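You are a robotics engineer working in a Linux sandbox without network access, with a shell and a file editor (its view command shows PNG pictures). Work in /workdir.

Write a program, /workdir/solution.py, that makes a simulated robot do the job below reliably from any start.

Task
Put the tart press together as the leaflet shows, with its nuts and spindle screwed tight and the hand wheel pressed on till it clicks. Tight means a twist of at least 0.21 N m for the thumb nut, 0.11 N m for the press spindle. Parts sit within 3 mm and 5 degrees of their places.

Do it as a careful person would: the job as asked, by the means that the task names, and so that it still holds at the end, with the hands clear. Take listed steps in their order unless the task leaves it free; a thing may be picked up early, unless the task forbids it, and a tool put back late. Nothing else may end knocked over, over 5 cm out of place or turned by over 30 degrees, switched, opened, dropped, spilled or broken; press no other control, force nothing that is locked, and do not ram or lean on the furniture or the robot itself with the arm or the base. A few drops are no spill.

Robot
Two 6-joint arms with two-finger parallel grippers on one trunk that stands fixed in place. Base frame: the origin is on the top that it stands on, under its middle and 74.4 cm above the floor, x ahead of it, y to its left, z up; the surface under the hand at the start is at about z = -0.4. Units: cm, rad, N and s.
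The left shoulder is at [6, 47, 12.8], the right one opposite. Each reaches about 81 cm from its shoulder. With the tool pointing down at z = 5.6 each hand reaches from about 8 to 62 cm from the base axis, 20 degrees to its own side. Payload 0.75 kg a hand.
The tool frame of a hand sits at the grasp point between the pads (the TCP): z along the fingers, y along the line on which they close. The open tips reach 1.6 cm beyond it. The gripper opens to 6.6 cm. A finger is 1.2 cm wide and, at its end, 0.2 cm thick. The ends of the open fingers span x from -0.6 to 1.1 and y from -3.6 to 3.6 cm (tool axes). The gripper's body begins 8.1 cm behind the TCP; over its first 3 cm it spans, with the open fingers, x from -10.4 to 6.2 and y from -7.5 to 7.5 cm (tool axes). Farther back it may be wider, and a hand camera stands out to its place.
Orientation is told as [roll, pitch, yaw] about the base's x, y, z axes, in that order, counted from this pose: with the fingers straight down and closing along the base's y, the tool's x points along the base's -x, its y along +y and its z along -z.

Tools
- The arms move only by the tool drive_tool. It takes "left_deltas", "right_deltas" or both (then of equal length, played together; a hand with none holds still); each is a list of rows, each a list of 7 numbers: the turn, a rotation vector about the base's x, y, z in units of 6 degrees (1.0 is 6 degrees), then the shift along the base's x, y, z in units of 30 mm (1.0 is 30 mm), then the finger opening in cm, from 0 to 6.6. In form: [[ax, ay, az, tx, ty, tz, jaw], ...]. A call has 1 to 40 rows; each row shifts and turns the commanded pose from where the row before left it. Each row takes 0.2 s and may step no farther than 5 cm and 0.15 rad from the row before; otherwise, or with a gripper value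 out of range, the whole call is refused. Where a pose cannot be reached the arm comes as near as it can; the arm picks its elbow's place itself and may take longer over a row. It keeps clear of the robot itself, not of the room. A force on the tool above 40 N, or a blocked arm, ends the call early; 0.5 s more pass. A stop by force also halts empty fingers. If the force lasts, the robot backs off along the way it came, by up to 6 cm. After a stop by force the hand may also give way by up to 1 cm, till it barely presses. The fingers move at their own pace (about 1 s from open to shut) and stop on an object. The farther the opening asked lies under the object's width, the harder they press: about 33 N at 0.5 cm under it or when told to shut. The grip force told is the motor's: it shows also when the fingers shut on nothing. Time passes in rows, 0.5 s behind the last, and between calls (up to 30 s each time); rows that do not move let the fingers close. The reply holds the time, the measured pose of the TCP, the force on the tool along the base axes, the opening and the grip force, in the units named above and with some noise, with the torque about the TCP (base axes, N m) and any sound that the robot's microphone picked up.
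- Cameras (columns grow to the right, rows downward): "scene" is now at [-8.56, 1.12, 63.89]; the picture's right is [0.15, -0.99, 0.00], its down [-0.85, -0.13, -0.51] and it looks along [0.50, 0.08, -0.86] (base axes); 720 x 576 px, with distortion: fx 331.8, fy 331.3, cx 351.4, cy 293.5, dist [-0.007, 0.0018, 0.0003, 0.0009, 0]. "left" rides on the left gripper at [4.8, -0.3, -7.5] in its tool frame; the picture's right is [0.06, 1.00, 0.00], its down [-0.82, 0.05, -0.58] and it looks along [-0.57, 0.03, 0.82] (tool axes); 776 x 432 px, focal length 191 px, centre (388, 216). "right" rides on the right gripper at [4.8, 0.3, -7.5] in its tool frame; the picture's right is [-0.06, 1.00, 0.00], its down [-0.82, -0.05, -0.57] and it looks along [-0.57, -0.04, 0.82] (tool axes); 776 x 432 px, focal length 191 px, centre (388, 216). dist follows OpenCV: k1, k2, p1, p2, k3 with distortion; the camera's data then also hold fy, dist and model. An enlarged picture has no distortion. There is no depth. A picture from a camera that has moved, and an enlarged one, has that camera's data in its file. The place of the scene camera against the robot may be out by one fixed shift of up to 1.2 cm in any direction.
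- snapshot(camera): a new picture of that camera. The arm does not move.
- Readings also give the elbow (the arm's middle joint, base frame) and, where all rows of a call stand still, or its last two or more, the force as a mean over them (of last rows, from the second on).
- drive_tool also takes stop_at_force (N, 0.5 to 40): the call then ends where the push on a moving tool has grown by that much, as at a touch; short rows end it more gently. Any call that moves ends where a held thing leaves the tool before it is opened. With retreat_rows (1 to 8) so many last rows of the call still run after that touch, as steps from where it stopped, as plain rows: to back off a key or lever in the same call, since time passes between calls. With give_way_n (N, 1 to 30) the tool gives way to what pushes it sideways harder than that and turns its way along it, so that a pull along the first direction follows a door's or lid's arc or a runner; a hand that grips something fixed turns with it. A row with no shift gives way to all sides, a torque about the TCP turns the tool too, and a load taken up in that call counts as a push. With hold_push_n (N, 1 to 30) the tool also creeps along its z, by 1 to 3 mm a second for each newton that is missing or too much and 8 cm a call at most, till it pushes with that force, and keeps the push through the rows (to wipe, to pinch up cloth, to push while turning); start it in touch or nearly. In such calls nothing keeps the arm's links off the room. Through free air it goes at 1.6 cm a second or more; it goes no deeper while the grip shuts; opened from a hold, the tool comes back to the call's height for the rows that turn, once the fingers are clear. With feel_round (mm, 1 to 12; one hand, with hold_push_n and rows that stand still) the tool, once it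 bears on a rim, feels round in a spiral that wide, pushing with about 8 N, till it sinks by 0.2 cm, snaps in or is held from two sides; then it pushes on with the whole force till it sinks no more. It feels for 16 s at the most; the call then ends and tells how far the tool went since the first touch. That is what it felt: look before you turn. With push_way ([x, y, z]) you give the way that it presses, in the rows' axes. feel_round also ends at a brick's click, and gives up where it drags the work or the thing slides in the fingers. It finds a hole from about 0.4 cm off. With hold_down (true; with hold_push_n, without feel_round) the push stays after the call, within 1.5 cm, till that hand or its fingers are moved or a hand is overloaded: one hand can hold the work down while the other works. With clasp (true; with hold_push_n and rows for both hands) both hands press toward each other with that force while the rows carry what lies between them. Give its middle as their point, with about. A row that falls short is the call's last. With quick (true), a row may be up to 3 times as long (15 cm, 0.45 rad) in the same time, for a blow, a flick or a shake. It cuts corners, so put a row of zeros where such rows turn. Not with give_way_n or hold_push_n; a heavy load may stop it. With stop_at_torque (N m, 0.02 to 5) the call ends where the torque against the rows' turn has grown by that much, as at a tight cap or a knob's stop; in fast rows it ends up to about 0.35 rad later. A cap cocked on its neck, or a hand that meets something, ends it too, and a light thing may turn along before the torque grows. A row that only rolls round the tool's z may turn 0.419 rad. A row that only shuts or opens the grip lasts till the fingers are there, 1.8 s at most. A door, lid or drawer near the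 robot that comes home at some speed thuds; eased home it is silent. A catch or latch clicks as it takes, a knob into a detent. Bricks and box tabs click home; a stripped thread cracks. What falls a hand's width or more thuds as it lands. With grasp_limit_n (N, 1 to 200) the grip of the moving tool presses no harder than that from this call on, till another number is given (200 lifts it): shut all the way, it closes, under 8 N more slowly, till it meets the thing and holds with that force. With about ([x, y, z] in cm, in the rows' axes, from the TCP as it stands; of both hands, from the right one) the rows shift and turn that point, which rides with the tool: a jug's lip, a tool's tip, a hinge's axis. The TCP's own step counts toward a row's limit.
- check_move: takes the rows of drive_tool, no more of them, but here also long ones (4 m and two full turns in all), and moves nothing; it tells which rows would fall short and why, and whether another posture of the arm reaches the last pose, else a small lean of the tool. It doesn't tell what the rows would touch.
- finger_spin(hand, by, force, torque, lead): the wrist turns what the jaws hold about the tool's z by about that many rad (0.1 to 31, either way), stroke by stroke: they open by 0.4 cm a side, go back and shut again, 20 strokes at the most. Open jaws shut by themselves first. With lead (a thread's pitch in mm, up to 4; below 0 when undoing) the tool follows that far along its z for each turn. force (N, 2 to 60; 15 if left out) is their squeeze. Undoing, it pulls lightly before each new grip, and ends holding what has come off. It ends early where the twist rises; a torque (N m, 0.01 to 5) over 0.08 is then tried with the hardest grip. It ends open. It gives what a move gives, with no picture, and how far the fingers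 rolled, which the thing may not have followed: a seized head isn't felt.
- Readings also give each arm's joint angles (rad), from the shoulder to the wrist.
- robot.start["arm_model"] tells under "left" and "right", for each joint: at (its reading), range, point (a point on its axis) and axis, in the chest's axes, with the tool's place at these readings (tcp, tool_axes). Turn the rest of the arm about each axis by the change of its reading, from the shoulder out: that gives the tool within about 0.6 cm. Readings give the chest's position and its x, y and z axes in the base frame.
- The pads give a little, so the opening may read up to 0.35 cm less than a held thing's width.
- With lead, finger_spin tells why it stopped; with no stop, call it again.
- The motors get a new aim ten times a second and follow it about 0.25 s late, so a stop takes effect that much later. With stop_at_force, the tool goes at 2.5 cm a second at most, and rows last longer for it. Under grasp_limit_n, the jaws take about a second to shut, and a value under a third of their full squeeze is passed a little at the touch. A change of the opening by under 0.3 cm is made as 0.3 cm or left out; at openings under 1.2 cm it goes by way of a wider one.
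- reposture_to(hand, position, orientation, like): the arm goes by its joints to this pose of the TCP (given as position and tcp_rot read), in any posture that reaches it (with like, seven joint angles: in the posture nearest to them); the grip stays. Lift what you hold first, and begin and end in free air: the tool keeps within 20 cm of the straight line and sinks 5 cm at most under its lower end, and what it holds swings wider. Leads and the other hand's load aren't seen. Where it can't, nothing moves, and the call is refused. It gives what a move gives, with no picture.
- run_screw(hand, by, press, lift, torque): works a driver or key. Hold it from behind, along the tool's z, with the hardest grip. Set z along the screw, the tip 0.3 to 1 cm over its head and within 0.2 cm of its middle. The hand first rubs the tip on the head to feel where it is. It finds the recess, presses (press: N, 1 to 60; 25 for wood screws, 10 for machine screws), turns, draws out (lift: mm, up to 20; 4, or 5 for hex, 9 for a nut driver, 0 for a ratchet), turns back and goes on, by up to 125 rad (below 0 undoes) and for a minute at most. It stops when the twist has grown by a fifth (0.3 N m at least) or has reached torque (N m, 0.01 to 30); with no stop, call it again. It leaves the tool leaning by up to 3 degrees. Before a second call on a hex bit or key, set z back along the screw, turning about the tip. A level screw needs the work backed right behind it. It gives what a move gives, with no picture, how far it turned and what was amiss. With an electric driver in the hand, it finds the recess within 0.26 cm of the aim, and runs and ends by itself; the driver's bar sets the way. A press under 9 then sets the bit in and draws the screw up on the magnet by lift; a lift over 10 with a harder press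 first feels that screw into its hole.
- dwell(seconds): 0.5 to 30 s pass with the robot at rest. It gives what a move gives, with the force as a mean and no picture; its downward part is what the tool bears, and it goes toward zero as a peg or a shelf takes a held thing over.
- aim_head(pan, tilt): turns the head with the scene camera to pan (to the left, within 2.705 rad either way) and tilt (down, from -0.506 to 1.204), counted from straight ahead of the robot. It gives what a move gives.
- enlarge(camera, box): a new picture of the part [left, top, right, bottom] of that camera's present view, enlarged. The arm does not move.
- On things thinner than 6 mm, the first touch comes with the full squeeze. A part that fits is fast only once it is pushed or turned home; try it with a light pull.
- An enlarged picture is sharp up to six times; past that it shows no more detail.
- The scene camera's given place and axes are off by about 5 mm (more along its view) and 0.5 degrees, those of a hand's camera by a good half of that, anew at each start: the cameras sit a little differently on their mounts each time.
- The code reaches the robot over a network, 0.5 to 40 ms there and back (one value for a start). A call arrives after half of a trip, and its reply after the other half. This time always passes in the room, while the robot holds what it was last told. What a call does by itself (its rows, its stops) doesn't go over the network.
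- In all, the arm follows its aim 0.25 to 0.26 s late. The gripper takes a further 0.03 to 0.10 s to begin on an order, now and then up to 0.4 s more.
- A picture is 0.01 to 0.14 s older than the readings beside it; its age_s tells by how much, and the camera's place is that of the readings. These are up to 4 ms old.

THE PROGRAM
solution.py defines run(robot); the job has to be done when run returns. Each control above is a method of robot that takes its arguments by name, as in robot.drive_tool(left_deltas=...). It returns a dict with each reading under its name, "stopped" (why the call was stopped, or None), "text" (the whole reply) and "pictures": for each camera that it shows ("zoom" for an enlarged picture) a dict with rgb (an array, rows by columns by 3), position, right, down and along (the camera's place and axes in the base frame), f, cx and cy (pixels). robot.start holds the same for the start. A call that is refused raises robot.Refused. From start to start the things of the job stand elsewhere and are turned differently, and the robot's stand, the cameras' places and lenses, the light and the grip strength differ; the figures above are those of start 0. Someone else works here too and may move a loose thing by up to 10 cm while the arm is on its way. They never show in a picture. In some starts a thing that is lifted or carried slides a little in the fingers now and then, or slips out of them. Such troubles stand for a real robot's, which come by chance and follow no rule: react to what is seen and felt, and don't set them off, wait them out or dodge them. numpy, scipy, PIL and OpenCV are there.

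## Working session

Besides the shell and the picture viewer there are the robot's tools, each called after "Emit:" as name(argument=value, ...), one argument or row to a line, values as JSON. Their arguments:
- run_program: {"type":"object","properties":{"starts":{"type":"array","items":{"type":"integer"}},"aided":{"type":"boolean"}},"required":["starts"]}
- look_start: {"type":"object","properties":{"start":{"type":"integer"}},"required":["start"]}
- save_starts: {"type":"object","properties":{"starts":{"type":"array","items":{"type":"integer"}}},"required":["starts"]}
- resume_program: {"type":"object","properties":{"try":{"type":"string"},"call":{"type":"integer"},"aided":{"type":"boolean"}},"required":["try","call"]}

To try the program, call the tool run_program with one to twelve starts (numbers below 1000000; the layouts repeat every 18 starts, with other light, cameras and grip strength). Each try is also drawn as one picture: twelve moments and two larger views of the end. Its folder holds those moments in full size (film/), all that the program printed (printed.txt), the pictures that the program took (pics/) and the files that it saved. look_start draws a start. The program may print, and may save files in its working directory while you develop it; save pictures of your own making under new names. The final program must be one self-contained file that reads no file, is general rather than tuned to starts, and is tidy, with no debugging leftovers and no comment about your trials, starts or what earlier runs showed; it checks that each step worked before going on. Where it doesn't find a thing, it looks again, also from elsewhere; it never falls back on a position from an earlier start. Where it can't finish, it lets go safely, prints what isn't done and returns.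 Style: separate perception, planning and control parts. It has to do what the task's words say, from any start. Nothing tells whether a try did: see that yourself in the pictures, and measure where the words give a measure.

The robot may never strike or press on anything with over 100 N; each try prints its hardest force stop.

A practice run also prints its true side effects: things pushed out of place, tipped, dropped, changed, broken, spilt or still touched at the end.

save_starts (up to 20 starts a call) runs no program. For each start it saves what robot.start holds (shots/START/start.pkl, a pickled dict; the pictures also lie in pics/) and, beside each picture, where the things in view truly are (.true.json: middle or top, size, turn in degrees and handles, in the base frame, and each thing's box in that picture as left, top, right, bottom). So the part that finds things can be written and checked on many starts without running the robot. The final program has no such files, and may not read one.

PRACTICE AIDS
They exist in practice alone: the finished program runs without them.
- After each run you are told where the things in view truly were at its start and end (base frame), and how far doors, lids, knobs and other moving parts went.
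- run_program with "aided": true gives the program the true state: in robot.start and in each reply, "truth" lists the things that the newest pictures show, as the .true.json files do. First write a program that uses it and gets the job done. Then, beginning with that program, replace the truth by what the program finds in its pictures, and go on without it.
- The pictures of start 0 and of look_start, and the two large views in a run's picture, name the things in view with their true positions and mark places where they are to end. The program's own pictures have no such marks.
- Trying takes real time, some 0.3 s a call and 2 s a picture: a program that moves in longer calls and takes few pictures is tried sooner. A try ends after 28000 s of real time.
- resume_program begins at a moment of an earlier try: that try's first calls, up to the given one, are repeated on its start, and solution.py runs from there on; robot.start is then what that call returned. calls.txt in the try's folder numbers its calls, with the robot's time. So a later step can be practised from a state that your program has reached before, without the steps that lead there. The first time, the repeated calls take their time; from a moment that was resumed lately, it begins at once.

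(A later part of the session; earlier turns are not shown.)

```bash
cd /workdir && for r in 043_start86 042_start69; do echo == $r; sed -n '/STEP plate/,/STEP bush/p' runs/$r/log.txt | cut -c1-170; done; ls runs | grep -E '^046'; for r in runs/046*; do echo == $r; cut -c1-170 $r/log.txt | tail -25; done; cat dev/p2.py
```

```text
== 043_start86
385|503 STEP plate 0
385|503 take plate left cost 4.7 [205.4 574.1 20.2 1.1 -18.0 93.6] [0.9 -0.1 2.5 -0.3 0.9 2.5]
387|508   look tool [0.9 0.5 -0.3 0.1 -0.1 0.1] base 0.81 [-0.2 -0.1 -0.0] plate 0.87 [-0.8 -0.7 0.0 0.0 0.0 -0.1]
392|514   desc 5 to 0.00 got 0.06 [-0.4 -0.1 0.0 0.1 -0.3] [-0.2 1.7 4.4]
394|516   took 5.58 26.7
396|518   look tool [0.2 -0.4 -0.4 0.0 0.1 -0.1] base 0.80 [-0.0 -0.1 0.0] plate 0.37 [0.0 0.0 0.0 0.0 0.0 0.0]
397|518   look tool [0.0 -0.2 -0.3 0.0 -0.0 0.0] base 0.81 [-0.0 -0.0 -0.0] plate 0.82 [1.7 0.0 -8.4 -0.0 -8.0 0.2]
399|524   look tool [-0.1 0.5 -0.3 -0.1 -0.0 -0.1] base 0.78 [-0.0 0.0 -0.0] plate 0.85 [0.1 -0.0 -1.6 -0.5 -1.2 0.0]
404|529   desc 5 to 5.75 got 5.73 [0.3 -0.5 -0.4 -0.1 0.0] [0.7 -1.1 3.1]
405|529   look tool [0.1 0.3 0.5 0.0 -0.0 -0.1] base 0.72 [0.1 0.0 0.0] plate 0.83 [0.0 0.1 -0.6 0.2 -0.5 -0.1]
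408|533   desc 3 to 4.85 got 4.79 [-0.0 -0.1 -0.8 -0.3 -0.1] [0.4 0.4 1.7]
413|539   desc 5 to -0.60 got 0.58 [-1.3 3.2 0.9 0.1 -0.0] [2.8 1.6 13.0]
417|542   look tool [0.2 0.4 0.7 0.2 -0.1 -0.1] base 0.75 [-0.3 -0.6 0.1] plate 0.79 [0.1 -0.9 1.9 1.3 -1.0 0.5]
417|542 put plate on base [0.1 -0.9 93.9 -1.0 -1.3 0.5]
418|544 STEP bush -9.7
== 042_start69
449|581 STEP plate 0
449|581 take plate left cost 4.5 [6.1 311.9 17.8 26.4 5.2 11.4] [-2.3 -0.0 2.5 0.4 1.0 0.5]
451|586   look tool [0.1 -0.5 1.3 0.1 0.2 0.0] base 0.00 [0.0 0.0 0.0] plate 0.82 [-0.5 -0.6 0.0 0.0 0.0 0.1]
458|593   desc 7 to 0.00 got 0.08 [0.3 0.8 0.4 0.1 0.3] [-6.6 -2.3 25.5]
460|596   took 5.58 32.9
462|597   look tool [0.0 -0.0 -0.0 -0.0 -0.0 0.0] base 0.00 [-0.0 -0.0 -0.0] plate 0.56 [-0.0 -0.2 0.7 -0.9 4.6 -0.4]
463|597   look tool [-0.0 -0.0 0.0 0.0 -0.0 -0.0] base 0.00 [0.0 0.0 0.0] plate 0.54 [-0.4 0.0 -2.1 0.1 6.2 -0.3]
463|597 SETBACK the plate can't be made out in the fingers
465|601 STEP recovered
467|609   look tool [0.2 -0.3 -0.4 0.1 -0.0 -0.1] base 0.00 [0.0 0.0 0.0] plate 0.53 [-0.9 -0.2 -0.6 0.2 4.8 -0.4]
468|609   look tool [0.1 0.1 -0.1 0.0 -0.0 -0.0] base 0.00 [-0.0 -0.0 -0.0] plate 0.54 [-0.8 -0.1 -2.4 0.2 6.3 -0.3]
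473|615   desc 5 to 0.60 got 0.56 [-0.3 1.1 0.0 -0.1 0.2] [4.5 -0.3 3.3]
477|618   desc 4 to -0.80 got -0.02 [1.0 0.8 0.0 -0.2 0.2] [2.6 -0.6 11.6]
481|622   look tool [-0.0 0.6 -0.1 -0.0 -0.0 0.0] base 0.00 [0.1 -0.2 -0.0] plate 0.83 [0.1 0.5 -0.0 -0.0 -0.0 -0.5]
481|622 put plate None [449.7 529.6 -0.0 -0.0 -0.1 149.5]
481|622 take plate left cost 0.9 [451.8 528.4 18.7 0.0 0.1 149.5] [0.1 0.3 1.9 0.0 0.9 0.7]
483|624   look tool [0.0 0.0 0.4 -0.0 -0.0 -0.1] base 0.00 [0.0 0.0 0.0] plate 0.82 [-0.1 0.2 0.0 0.0 -0.1 0.0]
489|631   desc 6 to 0.00 got 0.01 [-0.4 -0.3 0.0 0.2 -0.1] [2.5 1.0 5.3]
491|633   took 5.55 32.8
493|635   look tool [0.0 -0.0 0.3 -0.0 -0.0 -0.0] base 0.00 [0.0 -0.0 -0.0] plate 0.87 [-0.5 -0.1 -0.1 -0.1 0.1 0.1]
495|640   look tool [0.7 0.2 -0.2 -0.0 0.0 0.1] base 0.88 [-0.2 -0.2 0.1] plate 0.88 [0.1 0.0 0.1 -0.1 0.2 -0.0]
499|645   desc 4 to 5.75 got 5.78 [0.4 -0.3 -0.4 -0.0 -0.0] [3.1 -6.8 3.2]
500|645   look tool [0.0 -0.2 -0.1 -0.0 0.0 -0.0] base 0.77 [-0.1 0.0 0.0] plate 0.86 [-0.0 0.0 -0.1 -0.1 0.0 0.0]
504|649   desc 4 to 4.85 got 4.89 [-0.3 0.1 -0.1 0.2 -0.1] [2.6 -3.8 2.8]
511|657   desc 7 to -0.60 got -0.00 [-0.7 0.4 0.3 0.2 0.1] [3.3 -6.4 16.5]
515|660   look tool [0.0 -0.2 -0.6 -0.0 -0.0 -0.0] base 0.86 [-0.4 -0.1 -0.1] plate 0.82 [1.0 -0.5 1.5 0.3 -0.1 -0.1]
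515|660 put plate on base [1.0 -0.5 93.5 -0.1 -0.3 -0.1]
516|663 STEP bush -9.7
046_start69
== runs/046_start69
401|1057   look tool [0.2 0.0 0.1 0.1 -0.0 -0.0] base 0.63 [0.0 0.0 0.0]
402|1057 detect right missing ['plate'] new
402|1057 SETBACK no plate is to be seen
402|1057 STEP recovered
409|1070 detect scene missing ['plate'] new
409|1070 detect scene missing ['plate'] new
409|1070 SETBACK the left arm has no room
411|1100   look tool [0.0 -0.1 -0.2 0.0 0.0 0.1] base 0.00 [-0.0 -0.0 -0.0]
412|1100 detect left missing ['plate'] new
412|1100 SETBACK the left arm has no room
414|1108   look tool [0.1 -0.2 -0.6 -0.1 0.1 -0.1] base 0.70 [0.0 0.0 -0.0]
415|1108 detect left missing ['plate'] new
417|1116   look tool [0.1 0.1 0.1 0.1 -0.1 0.0] base 0.66 [0.0 0.0 0.0]
418|1116 detect left missing ['plate'] new
420|1120   look tool [0.0 -0.0 0.0 0.0 -0.1 -0.0] base 0.59 [0.0 0.0 0.0]
421|1120 detect left missing ['plate'] new
421|1120 SETBACK the right arm has no room
424|1132   look tool [-0.1 0.1 -0.1 -0.0 0.0 0.0] base 0.83 [0.0 -0.0 0.0]
425|1132 detect right missing ['plate'] new
427|1136   look tool [0.0 -0.0 0.2 -0.0 0.1 -0.0] base 0.63 [-0.0 -0.0 -0.0]
428|1136 detect right missing ['plate'] new
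428|1136 SETBACK no plate is to be seen
428|1136 STEP recovered
428|1136 STEP
429|1149 END real 1531 cpu 691 MB 394
exec(open('/workdir/dev/lib.py').read())
def state(path):
    d=pickle.load(open(path,'rb')); w=World(pickle.load(open(os.path.dirname(path)+'/first.pkl','rb'))['start'])
    w.mean,w.covariance,w.angles,w.openings=d['mean'],d['cov'],d['angles'],d['openings']
    for t,(h,t.local,t.known,t.place) in zip(w.things,d['things']): t.holder=w.things[h] if isinstance(h,int) else h
    w.heights,w.bare=d['terrain']; return w,d['terrain']
def layout(s):
    fs=sorted(f for f in glob.glob('/workdir/runs/*/st/first.pkl') if int(f.split('start')[1].split('/')[0])%18==s and f.split('/')[-3]>'017' and '022_' not in f)
    for f in fs[::-1]:
        if pickle.load(open(f,'rb'))['n']<80: return state(f)
    f=f'/tmp/sv{s}.pkl'
    if not os.path.exists(f): return None,None
    w=World(start(s)); w.mean,w.covariance,w.angles,ts,ter=pickle.load(open(f,'rb'))
    for t,(t.local,t.known) in zip(w.things,ts):
        if t.local[2,2]>.9: t.local=upright(t.local[:3,3],yaw_of(t.local))
    w.heights,w.bare=ter; return w,ter
def recs(d):
    out=[]
    with open(d+'/rec.pkl','rb') as f:
        while True:
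            try: out.append(pickle.load(f))
            except EOFError: return out
```

```bash
cd /workdir && cat src/f_world.py src/g_detect.py
```

```text
# ======================================================================
# Perception: where things, hands and cameras truly are
# ======================================================================

MAP_LOW, MAP_SIZE = np.array([-40.0, -90.0]), (135, 200)
WALL = 100.0
MAP_CELLS = np.stack([*np.mgrid[:MAP_SIZE[0], :MAP_SIZE[1]], np.zeros(MAP_SIZE)], -1) + np.r_[MAP_LOW, 0]


class Linked:
    """A pose, and how its twist depends on the world's unknowns."""

    def __init__(self, frame, slopes):
        self.pose, self.slopes = frame, slopes

    def then(self, step):
        return Linked(self.pose @ step, adjoint(inverse(step)) @ self.slopes)

    def seen_from(self, other):
        step = inverse(other.pose) @ self.pose
        return Linked(step, self.slopes - adjoint(inverse(step)) @ other.slopes)


class Thing:
    """A part of the kit.  Its holder is the table (None), a hand's name or the base; its place is where it is fitted."""

    def __init__(self, kind, slot):
        self.kind, self.shape, self.slot = kind, SHAPES[kind], slot
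        self.holder, self.local, self.known, self.place = None, np.eye(4), False, None
        self.grip, self.score, self.stopovers = GRIPS.get(kind), 0.0, 0
        self.handled = self.suspect = False


class World:
    """One Kalman filter over the poses of all things and the errors of arms and cameras.

    Its axes are those of the base frame, but the table's top is at z = 0.  Beside it there is a map of how high
    foreign things stand and where the table is bare, a list of the postures in which something went wrong, and one
    of the finds that a close look has refuted.
    """

    WOBBLE = np.array([0.05, 0.05, 0.05, 0.002, 0.002, 0.002])
    SEEN = 0.45

    def __init__(self, start):
        self.arms = {hand: Arm(start, hand) for hand in HANDS}
        self.angles = {hand: self.arms[hand].read(start) for hand in HANDS}
        self.openings = {hand: start[hand + "_grip_width"] for hand in HANDS}
        self.mounts = {hand: inverse(read_tool(start, hand)) @ Picture(hand, start["pictures"][hand]).stated
                       for hand in HANDS}
        spreads = {"stand": (0, 0, 0.8, 0, 0, 0), "head": (0.7, 0.7, 0.7, 0, 0, 0),
                   ("mount", "scene"): (0.4, 0.4, 0.7, 0.008, 0.008, 0.008)}
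        for hand in HANDS:
            spreads["foot", hand] = (0.3, 0.3, 0.3, 0.005, 0.005, 0)
            spreads["offsets", hand] = np.radians([1.0, 1.2, 1.2, 3.0, 2.0, 2.5])
            spreads["sag", hand] = np.radians([0.1, 0.6, 0.6, 0.5, 0.5, 0.1])
            spreads["wobble", hand] = self.WOBBLE
            spreads["mount", hand] = (0.18, 0.18, 0.28, 0.005, 0.005, 0.005)
        kinds = [kind for kind, count in COUNTS.items() for _ in range(count)]
        slots = [slice(6 * i, 6 * i + 6) for i in range(len(spreads) + len(kinds))]
        self.slots = dict(zip(spreads, slots))
        self.things = [Thing(kind, slot) for kind, slot in zip(kinds, slots[len(spreads):])]
        self.base, self.block = self.of_kind("base")[0], self.of_kind("block")[0]
        self.covariance = np.diag(np.r_[np.concatenate(list(spreads.values())), np.zeros(6 * len(kinds))] ** 2)
        self.mean = np.zeros(len(self.covariance))
        self.heights, self.bare, self.clutter = np.zeros(MAP_SIZE), np.zeros(MAP_SIZE, bool), np.zeros(MAP_SIZE, bool)
        self.mishaps, self.refuted = [], []

    def of_kind(self, kind):
        return [thing for thing in self.things if thing.kind == kind]

    def known(self):
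        return [thing for thing in self.things if thing.known]

    # ---- poses

    def _table(self):
        return Linked(np.eye(4), np.zeros((6, len(self.mean))))

    def _erring(self, linked, slot):
        result = linked.then(nudged(np.eye(4), self.mean[slot]))
        result.slopes[:, slot] += np.eye(6)
        return result

    def _stand(self):
        return self._erring(self._table().then(pose(0.5 * UP)), self.slots["stand"])

    def _foot(self, hand):
        shoulder = self.arms[hand].shoulder
        return self._erring(self._stand().then(pose(shoulder)), self.slots["foot", hand]).then(pose(-shoulder))

    def _loads(self, hand, angles):
        """For each joint, what its error grows with."""
        return np.r_[angles[0], self.arms[hand].levers(angles)[1:5], angles[5]]

    def _joint_errors(self, hand, angles):
        return self.mean[self.slots["offsets", hand]] + self.mean[self.slots["sag", hand]] * self._loads(hand, angles)

    def _tool(self, hand, angles):
        true = angles + self._joint_errors(hand, angles)
        frame = self.arms[hand].forward(true)
        result = self._foot(hand).then(frame)
        slopes = (frame[:3, :3].T @ self.arms[hand].jacobian(true).reshape(2, 3, 6)).reshape(6, 6)
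        result.slopes[:, self.slots["offsets", hand]] += slopes
        result.slopes[:, self.slots["sag", hand]] += slopes * self._loads(hand, angles)
        return self._erring(result, self.slots["wobble", hand])

    def _camera(self, picture):
        if picture.camera == "scene":
            stated = self._erring(self._stand(), self.slots["head"]).then(picture.stated)
        else:
            stated = self._tool(picture.camera, self.angles[picture.camera]).then(self.mounts[picture.camera])
        return self._erring(stated, self.slots["mount", picture.camera])

    def _link(self, body):
        if body is None:
            return self._table()
        if body in HANDS:
            return self._tool(body, self.angles[body])
        return self._erring(self._link(body.holder).then(body.local), body.slot)

    def pose(self, body):
        """The pose of a thing, or of a hand's tool."""
        return self._link(body).pose

    def camera(self, picture):
        return self._camera(picture).pose

    def foot(self, hand):
        return self._foot(hand).pose

    def kinematics(self, hand):
        """The arm with its errors as they are now known."""
        return TrueArm(self.arms[hand], self.foot(hand), functools.partial(self._joint_errors, hand),
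                       nudged(np.eye(4), self.mean[self.slots["wobble", hand]]))

    def doubt(self, body, other=None):
        """The standard deviations of one body's twist as seen from another."""
        slopes = self._link(body).seen_from(self._link(other)).slopes
        return np.sqrt(np.maximum(np.diag(slopes @ self.covariance @ slopes.T), 0))

    # ---- events

    def arm_moved(self, hand, angles, opening):
        kept = np.exp(-np.abs(angles - self.angles[hand]).sum())
        slot = self.slots["wobble", hand]
        self.mean[slot] *= kept
        self.covariance[slot] *= kept
        self.covariance[:, slot] *= kept
        self.covariance[slot, slot] += np.diag(self.WOBBLE ** 2 * (1 - kept ** 2))
        self.angles[hand], self.openings[hand] = angles, opening

    def chart(self, heights, bare):
        """Takes up a new map.  Clutter is the table's far rim, and what stands in the map while no part is missing."""
        self.heights, self.bare = heights, bare
        self.clutter = ((heights > 0 if self.known() == self.things else self.clutter)
                        | morphed(heights == WALL, cv2.MORPH_DILATE, 4))

    def put(self, thing, holder, frame, spread):
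        """Starts afresh on a thing that is believed to be at the given pose."""
        thing.local, thing.holder, thing.known = inverse(self.pose(holder)) @ frame, holder, True
        self.mean[thing.slot] = self.covariance[thing.slot] = self.covariance[:, thing.slot] = 0
        self.loosen(thing, spread)

    def forget(self, thing):
        thing.holder, thing.known, thing.place, thing.score = None, False, None, 0.0

    def loosen(self, thing, spread):
        """Allows that a thing has shifted and turned by so much, in its holder's axes; if held, about the grip."""
        pivot = pose(UP * thing.grip.height) if thing.holder in HANDS else np.eye(4)
        ways = adjoint(pivot) @ np.kron(np.eye(2), thing.local[:3, :3].T) * spread
        self.covariance[thing.slot, thing.slot] += ways @ ways.T

    # ---- pictures

    def robot_pieces(self, hand):
        """The corners of convex pieces that enclose an arm."""
        tool = self.pose(hand)
        shoulder, _, elbow, wrist = self.kinematics(hand).joints(self.angles[hand])[:4]
        return ([carried(tool, box_corners(*box)) for box in BODY_BOXES]
                + [beam_corners(shoulder, elbow, 3.0), beam_corners(elbow, wrist, 3.5),
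                   box_corners((-6.5, -6.5, -10), (6.5, 6.5, 3)) + shoulder])

    def cover_robot(self, picture):
        back = inverse(self.camera(picture))
        for box in TRUNK_BOXES:
            picture.cover(carried(back, box_corners(*box)), 0)
        for hand in HANDS:
            pieces = [carried(self.pose(hand), piece) for piece in finger_pieces(self.openings[hand])]
            for piece in pieces + (self.robot_pieces(hand) if hand != picture.camera else []):
                picture.cover(carried(back, piece), 0.012 if hand == picture.camera else 0.006)
        return picture

    def shown_edges(self, picture, shape, frame, but=None, most=300):
        """The edges of a shape at some pose that the picture can show, and their share of all that face it."""
        camera = self.camera(picture)
        seen = inverse(camera) @ frame
        eye, middle = inverse(seen)[:3, 3], carried(seen, shape.middle)
        leeway = picture.size / 2 + 2 * shape.bound * picture.focal / max(middle[2] - shape.bound, 0.1)
        if middle[2] < -shape.bound or (np.abs(picture.pixels(middle) - picture.size / 2) > leeway).any():
            return np.zeros((0, 11)), 0.0
        edges = shape.edges(eye, float(np.clip(5 * np.linalg.norm(middle) / picture.focal, 0.02 * shape.bound + 0.06, 1)))
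        lifted = edges[:, :3] + 0.05 * edges[:, 6:9]
        facing = ~shape.hides(lifted, eye)
        edges, lifted = edges[facing], carried(frame, lifted[facing])
        points = carried(seen, edges[:, :3])
        shown = picture.cells(picture.pixels(points))[2] & (points[:, 2] > 2.5)
        for other in self.known():
            if other is not but and shown.any():
                back = inverse(self.pose(other))
                shown[shown] = ~other.shape.hides(carried(back, lifted[shown]), carried(back, camera[:3, 3]))
        share = edges[shown, 9].sum() / max(edges[:, 9].sum(), 1)
        edges = edges[shown]
        return edges[np.linspace(0, len(edges) - 1, min(most, len(edges))).astype(int)], share

    def fit_fingers(self, picture):
        """Finds how a hand's camera sits from the fingers in its picture, which must not be covered yet."""
        hand = picture.camera
        return self._fit(picture, {hand: finger_edges(self.openings[hand])}, True)[hand]

    def fit(self, picture, things, search=True, most=10):
        """Corrects the estimate by a picture.  Tells for each thing in view what share of its edges was met."""
        shown = {thing: self.shown_edges(picture, thing.shape, self.pose(thing), thing)[0] for thing in things}
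        ranked = sorted(shown, key=lambda thing: -shown[thing][:, 9].sum())[:most]
        shown = {thing: shown[thing] for thing in ranked if shown[thing][:, 9].sum() >= 8}
        return self._fit(picture, shown, search) if shown else {}

    def fit_press(self, picture, things):
        """The same for the base and the things on it.  If they fit badly, it tries whether the base has been shifted."""
        before = self.mean, self.covariance, [thing.local for thing in self.things]
        for shift, clearly in ((0.0, 0.62), (0.6, 0.75), (0.0, 0.0)):
            self.mean, self.covariance = before[0].copy(), before[1].copy()
            for thing, local in zip(self.things, before[2]):
                thing.local = local
            self.loosen(self.base, np.multiply(shift, (1, 1, 0, 0, 0, 0.07)))
            seen = self.fit(picture, things)
            if seen.get(self.base, 1) >= clearly:
                return seen

    def _play(self, picture, body, edges):
        """The covariance of what a body's shape may be off by: a twist and a swelling.  Its size says little of depth."""
        size = 10 if body in HANDS else body.shape.bound
        ray = np.zeros(7)
        if body not in HANDS:
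            eye = carried(inverse(self.pose(body)), self.camera(picture)[:3, 3])
            ray[:3] = (eye - body.shape.middle) * (0.03 + edges[:, 10].max()) / size
        return np.diag(np.square([0.012] * 3 + [0.012 / size] * 3 + [0.6])) + np.outer(ray, ray)

    def _fit(self, picture, shown, search):
        prior, bodies = self.mean.copy(), list(shown)
        parts = [slice(7 * i, 7 * i + 7) for i in range(len(bodies))]
        play = block_diag(*[self._play(picture, body, shown[body]) for body in bodies])
        own, met = np.zeros(len(play)), np.ones(len(bodies))
        rounds = [None] * search + [(4.0, 2.8, 2.0), (1.6, 1.1, 0.7, 0.4, 0.2), (0.3, 0.0, 0.0)]
        for doubts in rounds:
            camera = self._camera(picture)
            links = [self._link(body).seen_from(camera) for body in bodies]
            slopes = np.concatenate([np.pad(link.slopes, ((0, 1), (0, 0))) for link in links])
            gain = self.covariance @ slopes.T
            spread = slopes @ gain + play
            outlines = [Outline(picture, nudged(link.pose, own[part][:6]), shown[body])
                        for body, link, part in zip(bodies, links, parts)]
            now = slopes @ (self.mean - prior) + own
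            drawn = now * (np.arange(len(now)) % 7 < 6)
            if doubts is None:
                pull = coarse_match(picture, outlines, spread)
            else:
                trusted = met >= self.SEEN * (doubts is rounds[-1])
                for outline in outlines:
                    outline.probe(picture, 2 * doubts[0] + 2)
                for doubt in doubts:
                    stiffness, force = np.zeros_like(spread), np.zeros(len(now))
                    for i in np.flatnonzero(trusted):
                        part = parts[i]
                        stiffness[part, part], force[part], met[i] = outlines[i].pull((now - drawn)[part], doubt)
                    softness = np.linalg.inv(np.eye(len(now)) + stiffness @ spread)
                    pull = softness @ (force + stiffness @ now)
                    now = spread @ pull
            self.mean, own = prior + gain @ pull, play @ pull
        self.covariance -= gain @ softness @ stiffness @ gain.T
        self.covariance = (self.covariance + self.covariance.T) / 2
        for thing in self.things:
            thing.local = nudged(thing.local, self.mean[thing.slot])
            self.mean[thing.slot] = 0
        return dict(zip(bodies, met))


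def coarse_match(picture, outlines, spread):
    """Tries the three ways in which the outlines may be farthest off.  Gives the best as a pull on the spread."""
    values, vectors = np.linalg.eigh(spread)
    root = vectors * np.sqrt(values)
    flow = np.concatenate([outline.flow @ root[7 * i:7 * i + 6] for i, outline in enumerate(outlines)])
< truncated lines 293-315 >
...INE_SHIFTS = np.mgrid[-4:5, -4:5, :1].reshape(3, -1).T * 0.17


def map_index(points):
    cells = np.clip(np.rint(points[..., :2] - MAP_LOW).astype(int), 0, np.array(MAP_SIZE) - 1)
    return cells[..., 0], cells[..., 1]


def morphed(mask, operation, radius):
    return cv2.morphologyEx(mask.astype(np.uint8), operation, disc(radius)) > 0


def within(points, low, high):
    return ((points[..., :len(low)] >= low) & (points[..., :len(low)] <= high)).all(-1)


@functools.lru_cache(maxsize=None)
def sketch(shape, direction):
    """A few of the edges that a shape shows from afar."""
    eye = 50 * unit(np.array(direction) + 0.01)
    edges = shape.edges(eye, 0.35 + 0.08 * shape.bound)
    return edges[~shape.hides(edges[:, :3] + 0.05 * edges[:, 6:9], eye)]


class Find:
    def __init__(self, kind, frame, score):
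        self.kind, self.pose, self.score = kind, frame, score
        self.skin = carried(frame, SHAPES[kind].skin)

    def overlaps(self, skin):
        near = cKDTree(skin).query(self.skin, distance_upper_bound=0.6)[0] < 0.6
        return near.sum() > 0.25 * min(len(skin), len(self.skin))

    def is_pierced(self, skin):
        shape = SHAPES[self.kind]
        core = 0.55 * np.abs(shape.skin - shape.middle).max(0)
        return within(carried(inverse(self.pose), skin) - shape.middle, -core, core).any()


class View:
    """A picture in which things are looked for on the table: first by colour, then by their edges."""

    GOOD_SCORE = 0.6

    def __init__(self, world, picture):
        self.world, self.picture = world, picture
        self.layers = functools.lru_cache(picture.edge_layers)
        self._refresh(world.known())
        logs = np.log(cv2.GaussianBlur(picture.rgb, (0, 0), 1.2).astype(np.float32) + 10)
        red, green, blue = cv2.split(logs - self._table_tone(logs))
        light, warm, tint = (red + green + blue) / 3, red - blue, np.abs(red + blue - 2 * green)
        shade = np.clip(-light, 0, 1)
        contrast = cv2.morphologyEx(light, cv2.MORPH_GRADIENT, disc(3))
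        plain = (warm > -1.1) & (tint < 0.45) & (light > -1.3)
        pale = plain & ((warm < -0.07) | (light > 0.15))
        self.masks = {
            "green": (red - green < -0.3) & (green - blue > -0.45) & (green > -1.3),
            "blue": (green - blue < -0.35) & (warm < -0.75) & (blue > -0.6),
            "yellow": (green - blue > 0.4) & (red - green < 0.7) & (red > -1.2),
            "red": red - green > 0.55,
            "dark": np.maximum(red, green) < -0.5,
            "brown": (warm > -0.1) & (light < -0.15) | (warm > 0.12),
            "pale": pale,
            "metal": pale | plain & (contrast > 0.2) & (warm < 0.25),
            "printed": morphed(contrast > 0.3, cv2.MORPH_DILATE, 8),
            "table": (light > -0.75) & (light < 0.25) & (warm > -0.15) & (warm < 0.13 + 1.1 * shade)
            & (tint < 0.09 + 0.3 * shade) & (contrast < 0.25),
            "foreign": (contrast > 0.3) | (tint > 0.4) | (light < -0.9)}

    def _refresh(self, known):
        """Takes up what the world has learnt about the camera, and which things are not to be looked among."""
        self.back = inverse(self.world.camera(self.picture))
        self.projection = np.r_[np.c_[self.picture.focal * np.eye(2), self.picture.centre], [UP]] @ self.back[:3]
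        self.free = np.pad((~self.taken(known, 0.3) & (self.picture.covered == 0))[2:-2, 2:-2], 2)

    def _flat_cells(self, points):
        if not points.size:
            return np.zeros(points.shape[:-1], int)
        pixels = cv2.perspectiveTransform(points.reshape(-1, 1, 3).astype(np.float32), self.projection)
        column, row = (np.clip(pixels[..., i] + 0.5, 0, self.picture.size[i] - 1).astype(np.int32) for i in (0, 1))
        return (row * int(self.picture.size[0]) + column).reshape(points.shape[:-1])

    def cells(self, points):
        seen = carried(self.back, points)
        row, column, shown = self.picture.cells(self.picture.pixels(seen))
        return row, column, shown & (seen[..., 2] > 2.5)

    def _table_tone(self, logs):
        """The colour of the bare table at each pixel, followed outward from the middle of the work place."""
        row, column, shown = self.cells(MAP_CELLS)
        colours = cv2.blur(logs, (5, 5))[row, column]
        inner = shown & within(MAP_CELLS, (0, -30), (50, 55))
        if inner.sum() < 50:
            return np.median(logs, (0, 1))
        tone = np.broadcast_to(np.median(colours[inner], 0), colours.shape)
        for _ in range(12):
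            off = colours - tone
            light = off.mean(2, keepdims=True)
            weights = inner * np.exp(-(light[..., 0] / 0.25) ** 2 - (((off - light) / 0.06) ** 2).sum(2))
            sums = cv2.GaussianBlur(np.dstack([colours * weights[..., None], weights]), (0, 0), 4)
            tone = (sums[..., :3] + 1e-4 * tone) / (sums[..., 3:] + 1e-4)
            inner = shown & morphed(morphed(weights > 0.3, cv2.MORPH_OPEN, 1), cv2.MORPH_DILATE, 6)
        ground = np.array([[0, 1, MAP_LOW[0]], [1, 0, MAP_LOW[1]], [0, 0, 0], [0, 0, 1]])
        return cv2.warpPerspective(tone.astype(np.float32), self.projection @ ground,
                                   tuple(map(int, self.picture.size)), borderMode=cv2.BORDER_REPLICATE)

    def taken(self, things, margin):
        """The pixels that show some things."""
        mask = np.zeros(self.picture.rgb.shape[:2], np.uint8)
        for thing in things:
            frame = self.back @ self.world.pose(thing)
            for solid in thing.shape.solids:
                points = carried(frame, solid.skin(2.0))
                points = points[points[:, 2] > 2.5]
                if len(points):
                    hull = cv2.convexHull(self.picture.pixels(points).astype(np.int32))
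                    cv2.fillConvexPoly(mask, hull, 1)
                    cv2.polylines(mask, [hull], True, 1, 1 + int(2 * margin * self.picture.focal / points[:, 2].mean()))
        return mask > 0

    def find(self, things, rests_of, low=(-12, -60), high=(80, 95), among=(), allows=bool):
        """The poses of as many of the things as are found between two corners, in the rests that rests_of gives.
        They may lie among some of the known things where a test allows it, but clear of the others."""
        known = [thing for thing in self.world.known() if thing not in among]
        self._refresh(known)
        finds = [find for kind in dict.fromkeys(thing.kind for thing in things) for rest in rests_of(kind)
                 for find in self._candidates(kind, rest, low, high)
                 if find.score > self.GOOD_SCORE - 0.05 * (kind == "spindle") and self._is_credible(find) and allows(find)]
        skins, found = [carried(self.world.pose(thing), thing.shape.skin) for thing in known], {}
        for find in sorted(finds, key=lambda find: -find.score - 0.03 * (find.pose[2, 2] > 0.99)):
            waiting = [thing for thing in things if thing.kind == find.kind and thing not in found]
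            if waiting and not any(find.overlaps(skin) for skin in skins):
                found[waiting[0]] = find
                skins.append(find.skin)
        return found

    def _is_credible(self, find):
        """Whether a find is on the table, clear of its clutter, and has not been looked at twice in vain."""
        world, place = self.world, find.pose[:3, 3]
        return (sum(kind == find.kind and flat_distance(place, other) < 1.5 for kind, other in world.refuted) < 2
                and (not world.bare.any() or morphed(world.bare, cv2.MORPH_DILATE, 12)[map_index(place)])
                and not world.clutter[map_index(place)])

    def _share(self, points, mask):
        cells = self._flat_cells(points)
        shown = self.free.take(cells)
        return (mask.take(cells) & shown).sum(-1) / np.maximum(shown.sum(-1), 0.3 * points.shape[-2])

    def _candidates(self, kind, rest, low, high):
        shape, mask = SHAPES[kind], self.masks[COLOURS[kind]]
        step, yaws, tipped = 0.5 + 0.01 * shape.bound, np.zeros(1), abs(rest[2, 2]) < 0.99
        if kind == "leaflet":
            yaws, low, high = np.arange(-0.3, 0.31, 0.03), (35, -20), (75, 60)
        elif tipped or not shape.round:
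            yaws = np.arange(0, np.pi * (1 + tipped), 0.7 / shape.bound)
        probes = carried(rest, shape.skin[np.random.default_rng(0).permutation(len(shape.skin))[:24]])
        middle, on_table = carried(rest, shape.middle), carried(rest, shape.skin)[:, 2].min() < 0.2
        inside, outside = probes - 0.25 * unit(probes - middle), probes + 3.5 * unit((probes - middle) * (1, 3, 0))
        row, column, shown = self.cells(MAP_CELLS + middle)
        coloured = morphed(mask & self.free, cv2.MORPH_OPEN, 3)[row, column] & shown
        places = np.mgrid[low[0]:high[0]:step, low[1]:high[1]:step, :1].reshape(3, -1).T
        places = places[morphed(coloured, cv2.MORPH_DILATE, 1 + int(shape.bound / 2))[map_index(places)]]
        tries = []
        for yaw in yaws:
            turn = about_z(yaw).T
            kept = places[self._share(places[:, None] + inside[:6] @ turn, mask) > 0.3]
            shares = (self._share(kept[:, None] + inside @ turn, mask)
                      - 0.6 * self._share(kept[:, None] + outside @ turn, mask) * (kind != "leaflet"))
            kept, shares = kept[shares > 0.33], shares[shares > 0.33]
            patches = np.floor(kept[:, :2] / 30) @ (1, 100)
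            for patch in np.unique(patches):
                chosen = np.flatnonzero(patches == patch)
                chosen = chosen[np.argsort(-shares[chosen])[:800]]
                group, centre = kept[chosen], kept[chosen].mean(0)
                scores = (self._edge_scores(shape, upright(centre, yaw) @ rest, group - centre, [0], 5)[0]
                          + 0.4 * shares[chosen])
                for _ in range(4):
                    best = np.argmax(scores)
                    tries.append((scores[best], upright(group[best], yaw) @ rest))
                    scores = scores - 9 * (np.linalg.norm(group - group[best], axis=1) < 2)
        turns, finer = np.array([0, -0.25, 0.25, -0.5, 0.5])[:1 + 4 * (len(yaws) > 1)] / shape.bound, []
        for _, frame in sorted(tries, key=lambda entry: -entry[0])[:10 + len(yaws)]:
            scores = self._edge_scores(shape, frame, FINE_SHIFTS, turns, 2)
            turn, shift = np.unravel_index(np.argmax(scores), scores.shape)
            finer.append((scores.max(), pose(frame[:3, 3] + FINE_SHIFTS[shift], about_z(turns[turn]) @ frame[:3, :3])))
        for _, frame in sorted(finer, key=lambda entry: -entry[0])[:7]:
            frame, score = self._settle(shape, frame)
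            colour, table = (self._share(carried(frame @ inverse(rest), points), self.masks[name])
                             for points, name in ((inside, COLOURS[kind]), (outside, "table")))
            yield Find(kind, frame, score - 0.6 * max(0.65 - colour, 0) - 0.2 * max(0.5 - table, 0) * on_table)

    def _edge_scores(self, shape, frame, shifts, turns, slack):
        """For each turn and shift of a pose: how many of the shape's edges have their like nearby."""
        edges = sketch(shape, tuple(np.rint(4 * unit(inverse(self.back @ frame)[:3, 3]))))
        layer = layer_of(Outline(self.picture, self.back @ frame, edges).normals)
        points = np.array([edges[:, :3] @ (about_z(turn) @ frame[:3, :3]).T for turn in turns]) + frame[:3, 3]
        cells = self._flat_cells(points.astype(np.float32)[:, None] + shifts.astype(np.float32)[:, None])
        values = np.where(self.free.take(cells), self.layers(slack).take(cells + layer * self.free.size), 90)
        return values @ edges[:, 9] / edges[:, 9].sum() / 255

    def _settle(self, shape, frame):
        """Slides a shape on the table till its edges fit.  Gives its pose and how well they do."""
        height, score = frame[2, 3], 0.0
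        for doubts in ((2.0, 1.6, 1.2), (0.9, 0.6, 0.4, 0.2)):
            edges, share = self.world.shown_edges(self.picture, shape, frame, most=200)
            if edges[:, 9].sum() < 8:
                return frame, 0.0
            outline = Outline(self.picture, self.back @ frame, edges)
            outline.probe(self.picture, 2 * doubts[0] + 2)
            ways = np.diag([0, 0, 0, 0, 0, 0, 0.6])
            ways[:6, :6] = np.kron(np.eye(2), frame[:3, :3].T) * (1, 1, 0.04 * shape.bound, 0.01, 0.01, 0.2)
            change = np.zeros(7)
            for doubt in doubts:
                stiffness, force, _ = outline.pull(ways @ change, doubt)
                change += np.linalg.solve(ways.T @ stiffness @ ways + np.eye(7), ways.T @ force - change)
            change = ways @ change
            frame = nudged(frame, change[:6])
            row, column, _ = self.picture.cells(outline.pixels + outline.flow @ change[:6])
            aligned = np.average(self.layers(1)[layer_of(outline.normals), row, column], weights=outline.weights) / 255
            score = (outline.clearness(change) + aligned) / 2 - 0.4 * max(0.6 - share, 0)
        ray = frame[:3, 3] - inverse(self.back)[:3, 3]
        return shifted(frame, ray * (height - frame[2, 3]) / ray[2]), score + 0.008 * min(shape.bound, 15)

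    def terrain(self):
        """For each cell of the map: how high anything foreign may stand there, and whether it is bare table."""
        self._refresh(self.world.known())
        row, column, shown = self.cells(MAP_CELLS)
        taken = self.taken(self.world.known(), 1.0)[row, column]
        bare = morphed(self.masks["table"], cv2.MORPH_ERODE, 2)[row, column] & shown & ~taken
        labels = cv2.connectedComponents(morphed(bare, cv2.MORPH_OPEN, 1).astype(np.uint8), connectivity=4)[1]
        table = (labels > 0) & np.isin(labels, labels[within(MAP_CELLS, (5, -30), (45, 55))])
        places = np.concatenate([MAP_CELLS[table]] + [carried(self.world.pose(thing), thing.shape.skin) + 4
                                                     for thing in self.world.known()])
        axes = self.world.pose(self.world.of_kind("leaflet")[0])[:3, :2]
        outside = (MAP_CELLS @ axes - (places @ axes).max(0)).max(2)
        own = np.any([within(MAP_CELLS, arm.shoulder[:2] - 14, arm.shoulder[:2] + 14)
                      for arm in self.world.arms.values()], 0)
        open_ground = shown & ~taken & ~own & (MAP_CELLS[..., 0] > 8) & (outside < -5)
        foreign = morphed(self.masks["foreign"], cv2.MORPH_DILATE, 4)[row, column] & open_ground
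        rising = morphed(morphed(foreign, cv2.MORPH_CLOSE, 3) & open_ground & ~table, cv2.MORPH_OPEN, 1)
        heights, eye = WALL * (outside > 1), inverse(self.back)[:3, 3]
        for height in range(1, 28):
            heights[rising] = height
            rising &= ~table[map_index(eye + (MAP_CELLS - eye) * eye[2] / (eye[2] - height))]
        inside = cv2.fillConvexPoly(np.zeros(MAP_SIZE, np.uint8), cv2.convexHull(np.argwhere(table)[:, ::-1].copy()), 1)
        return heights, (inside > 0) & (heights == 0) & (table | taken)
```

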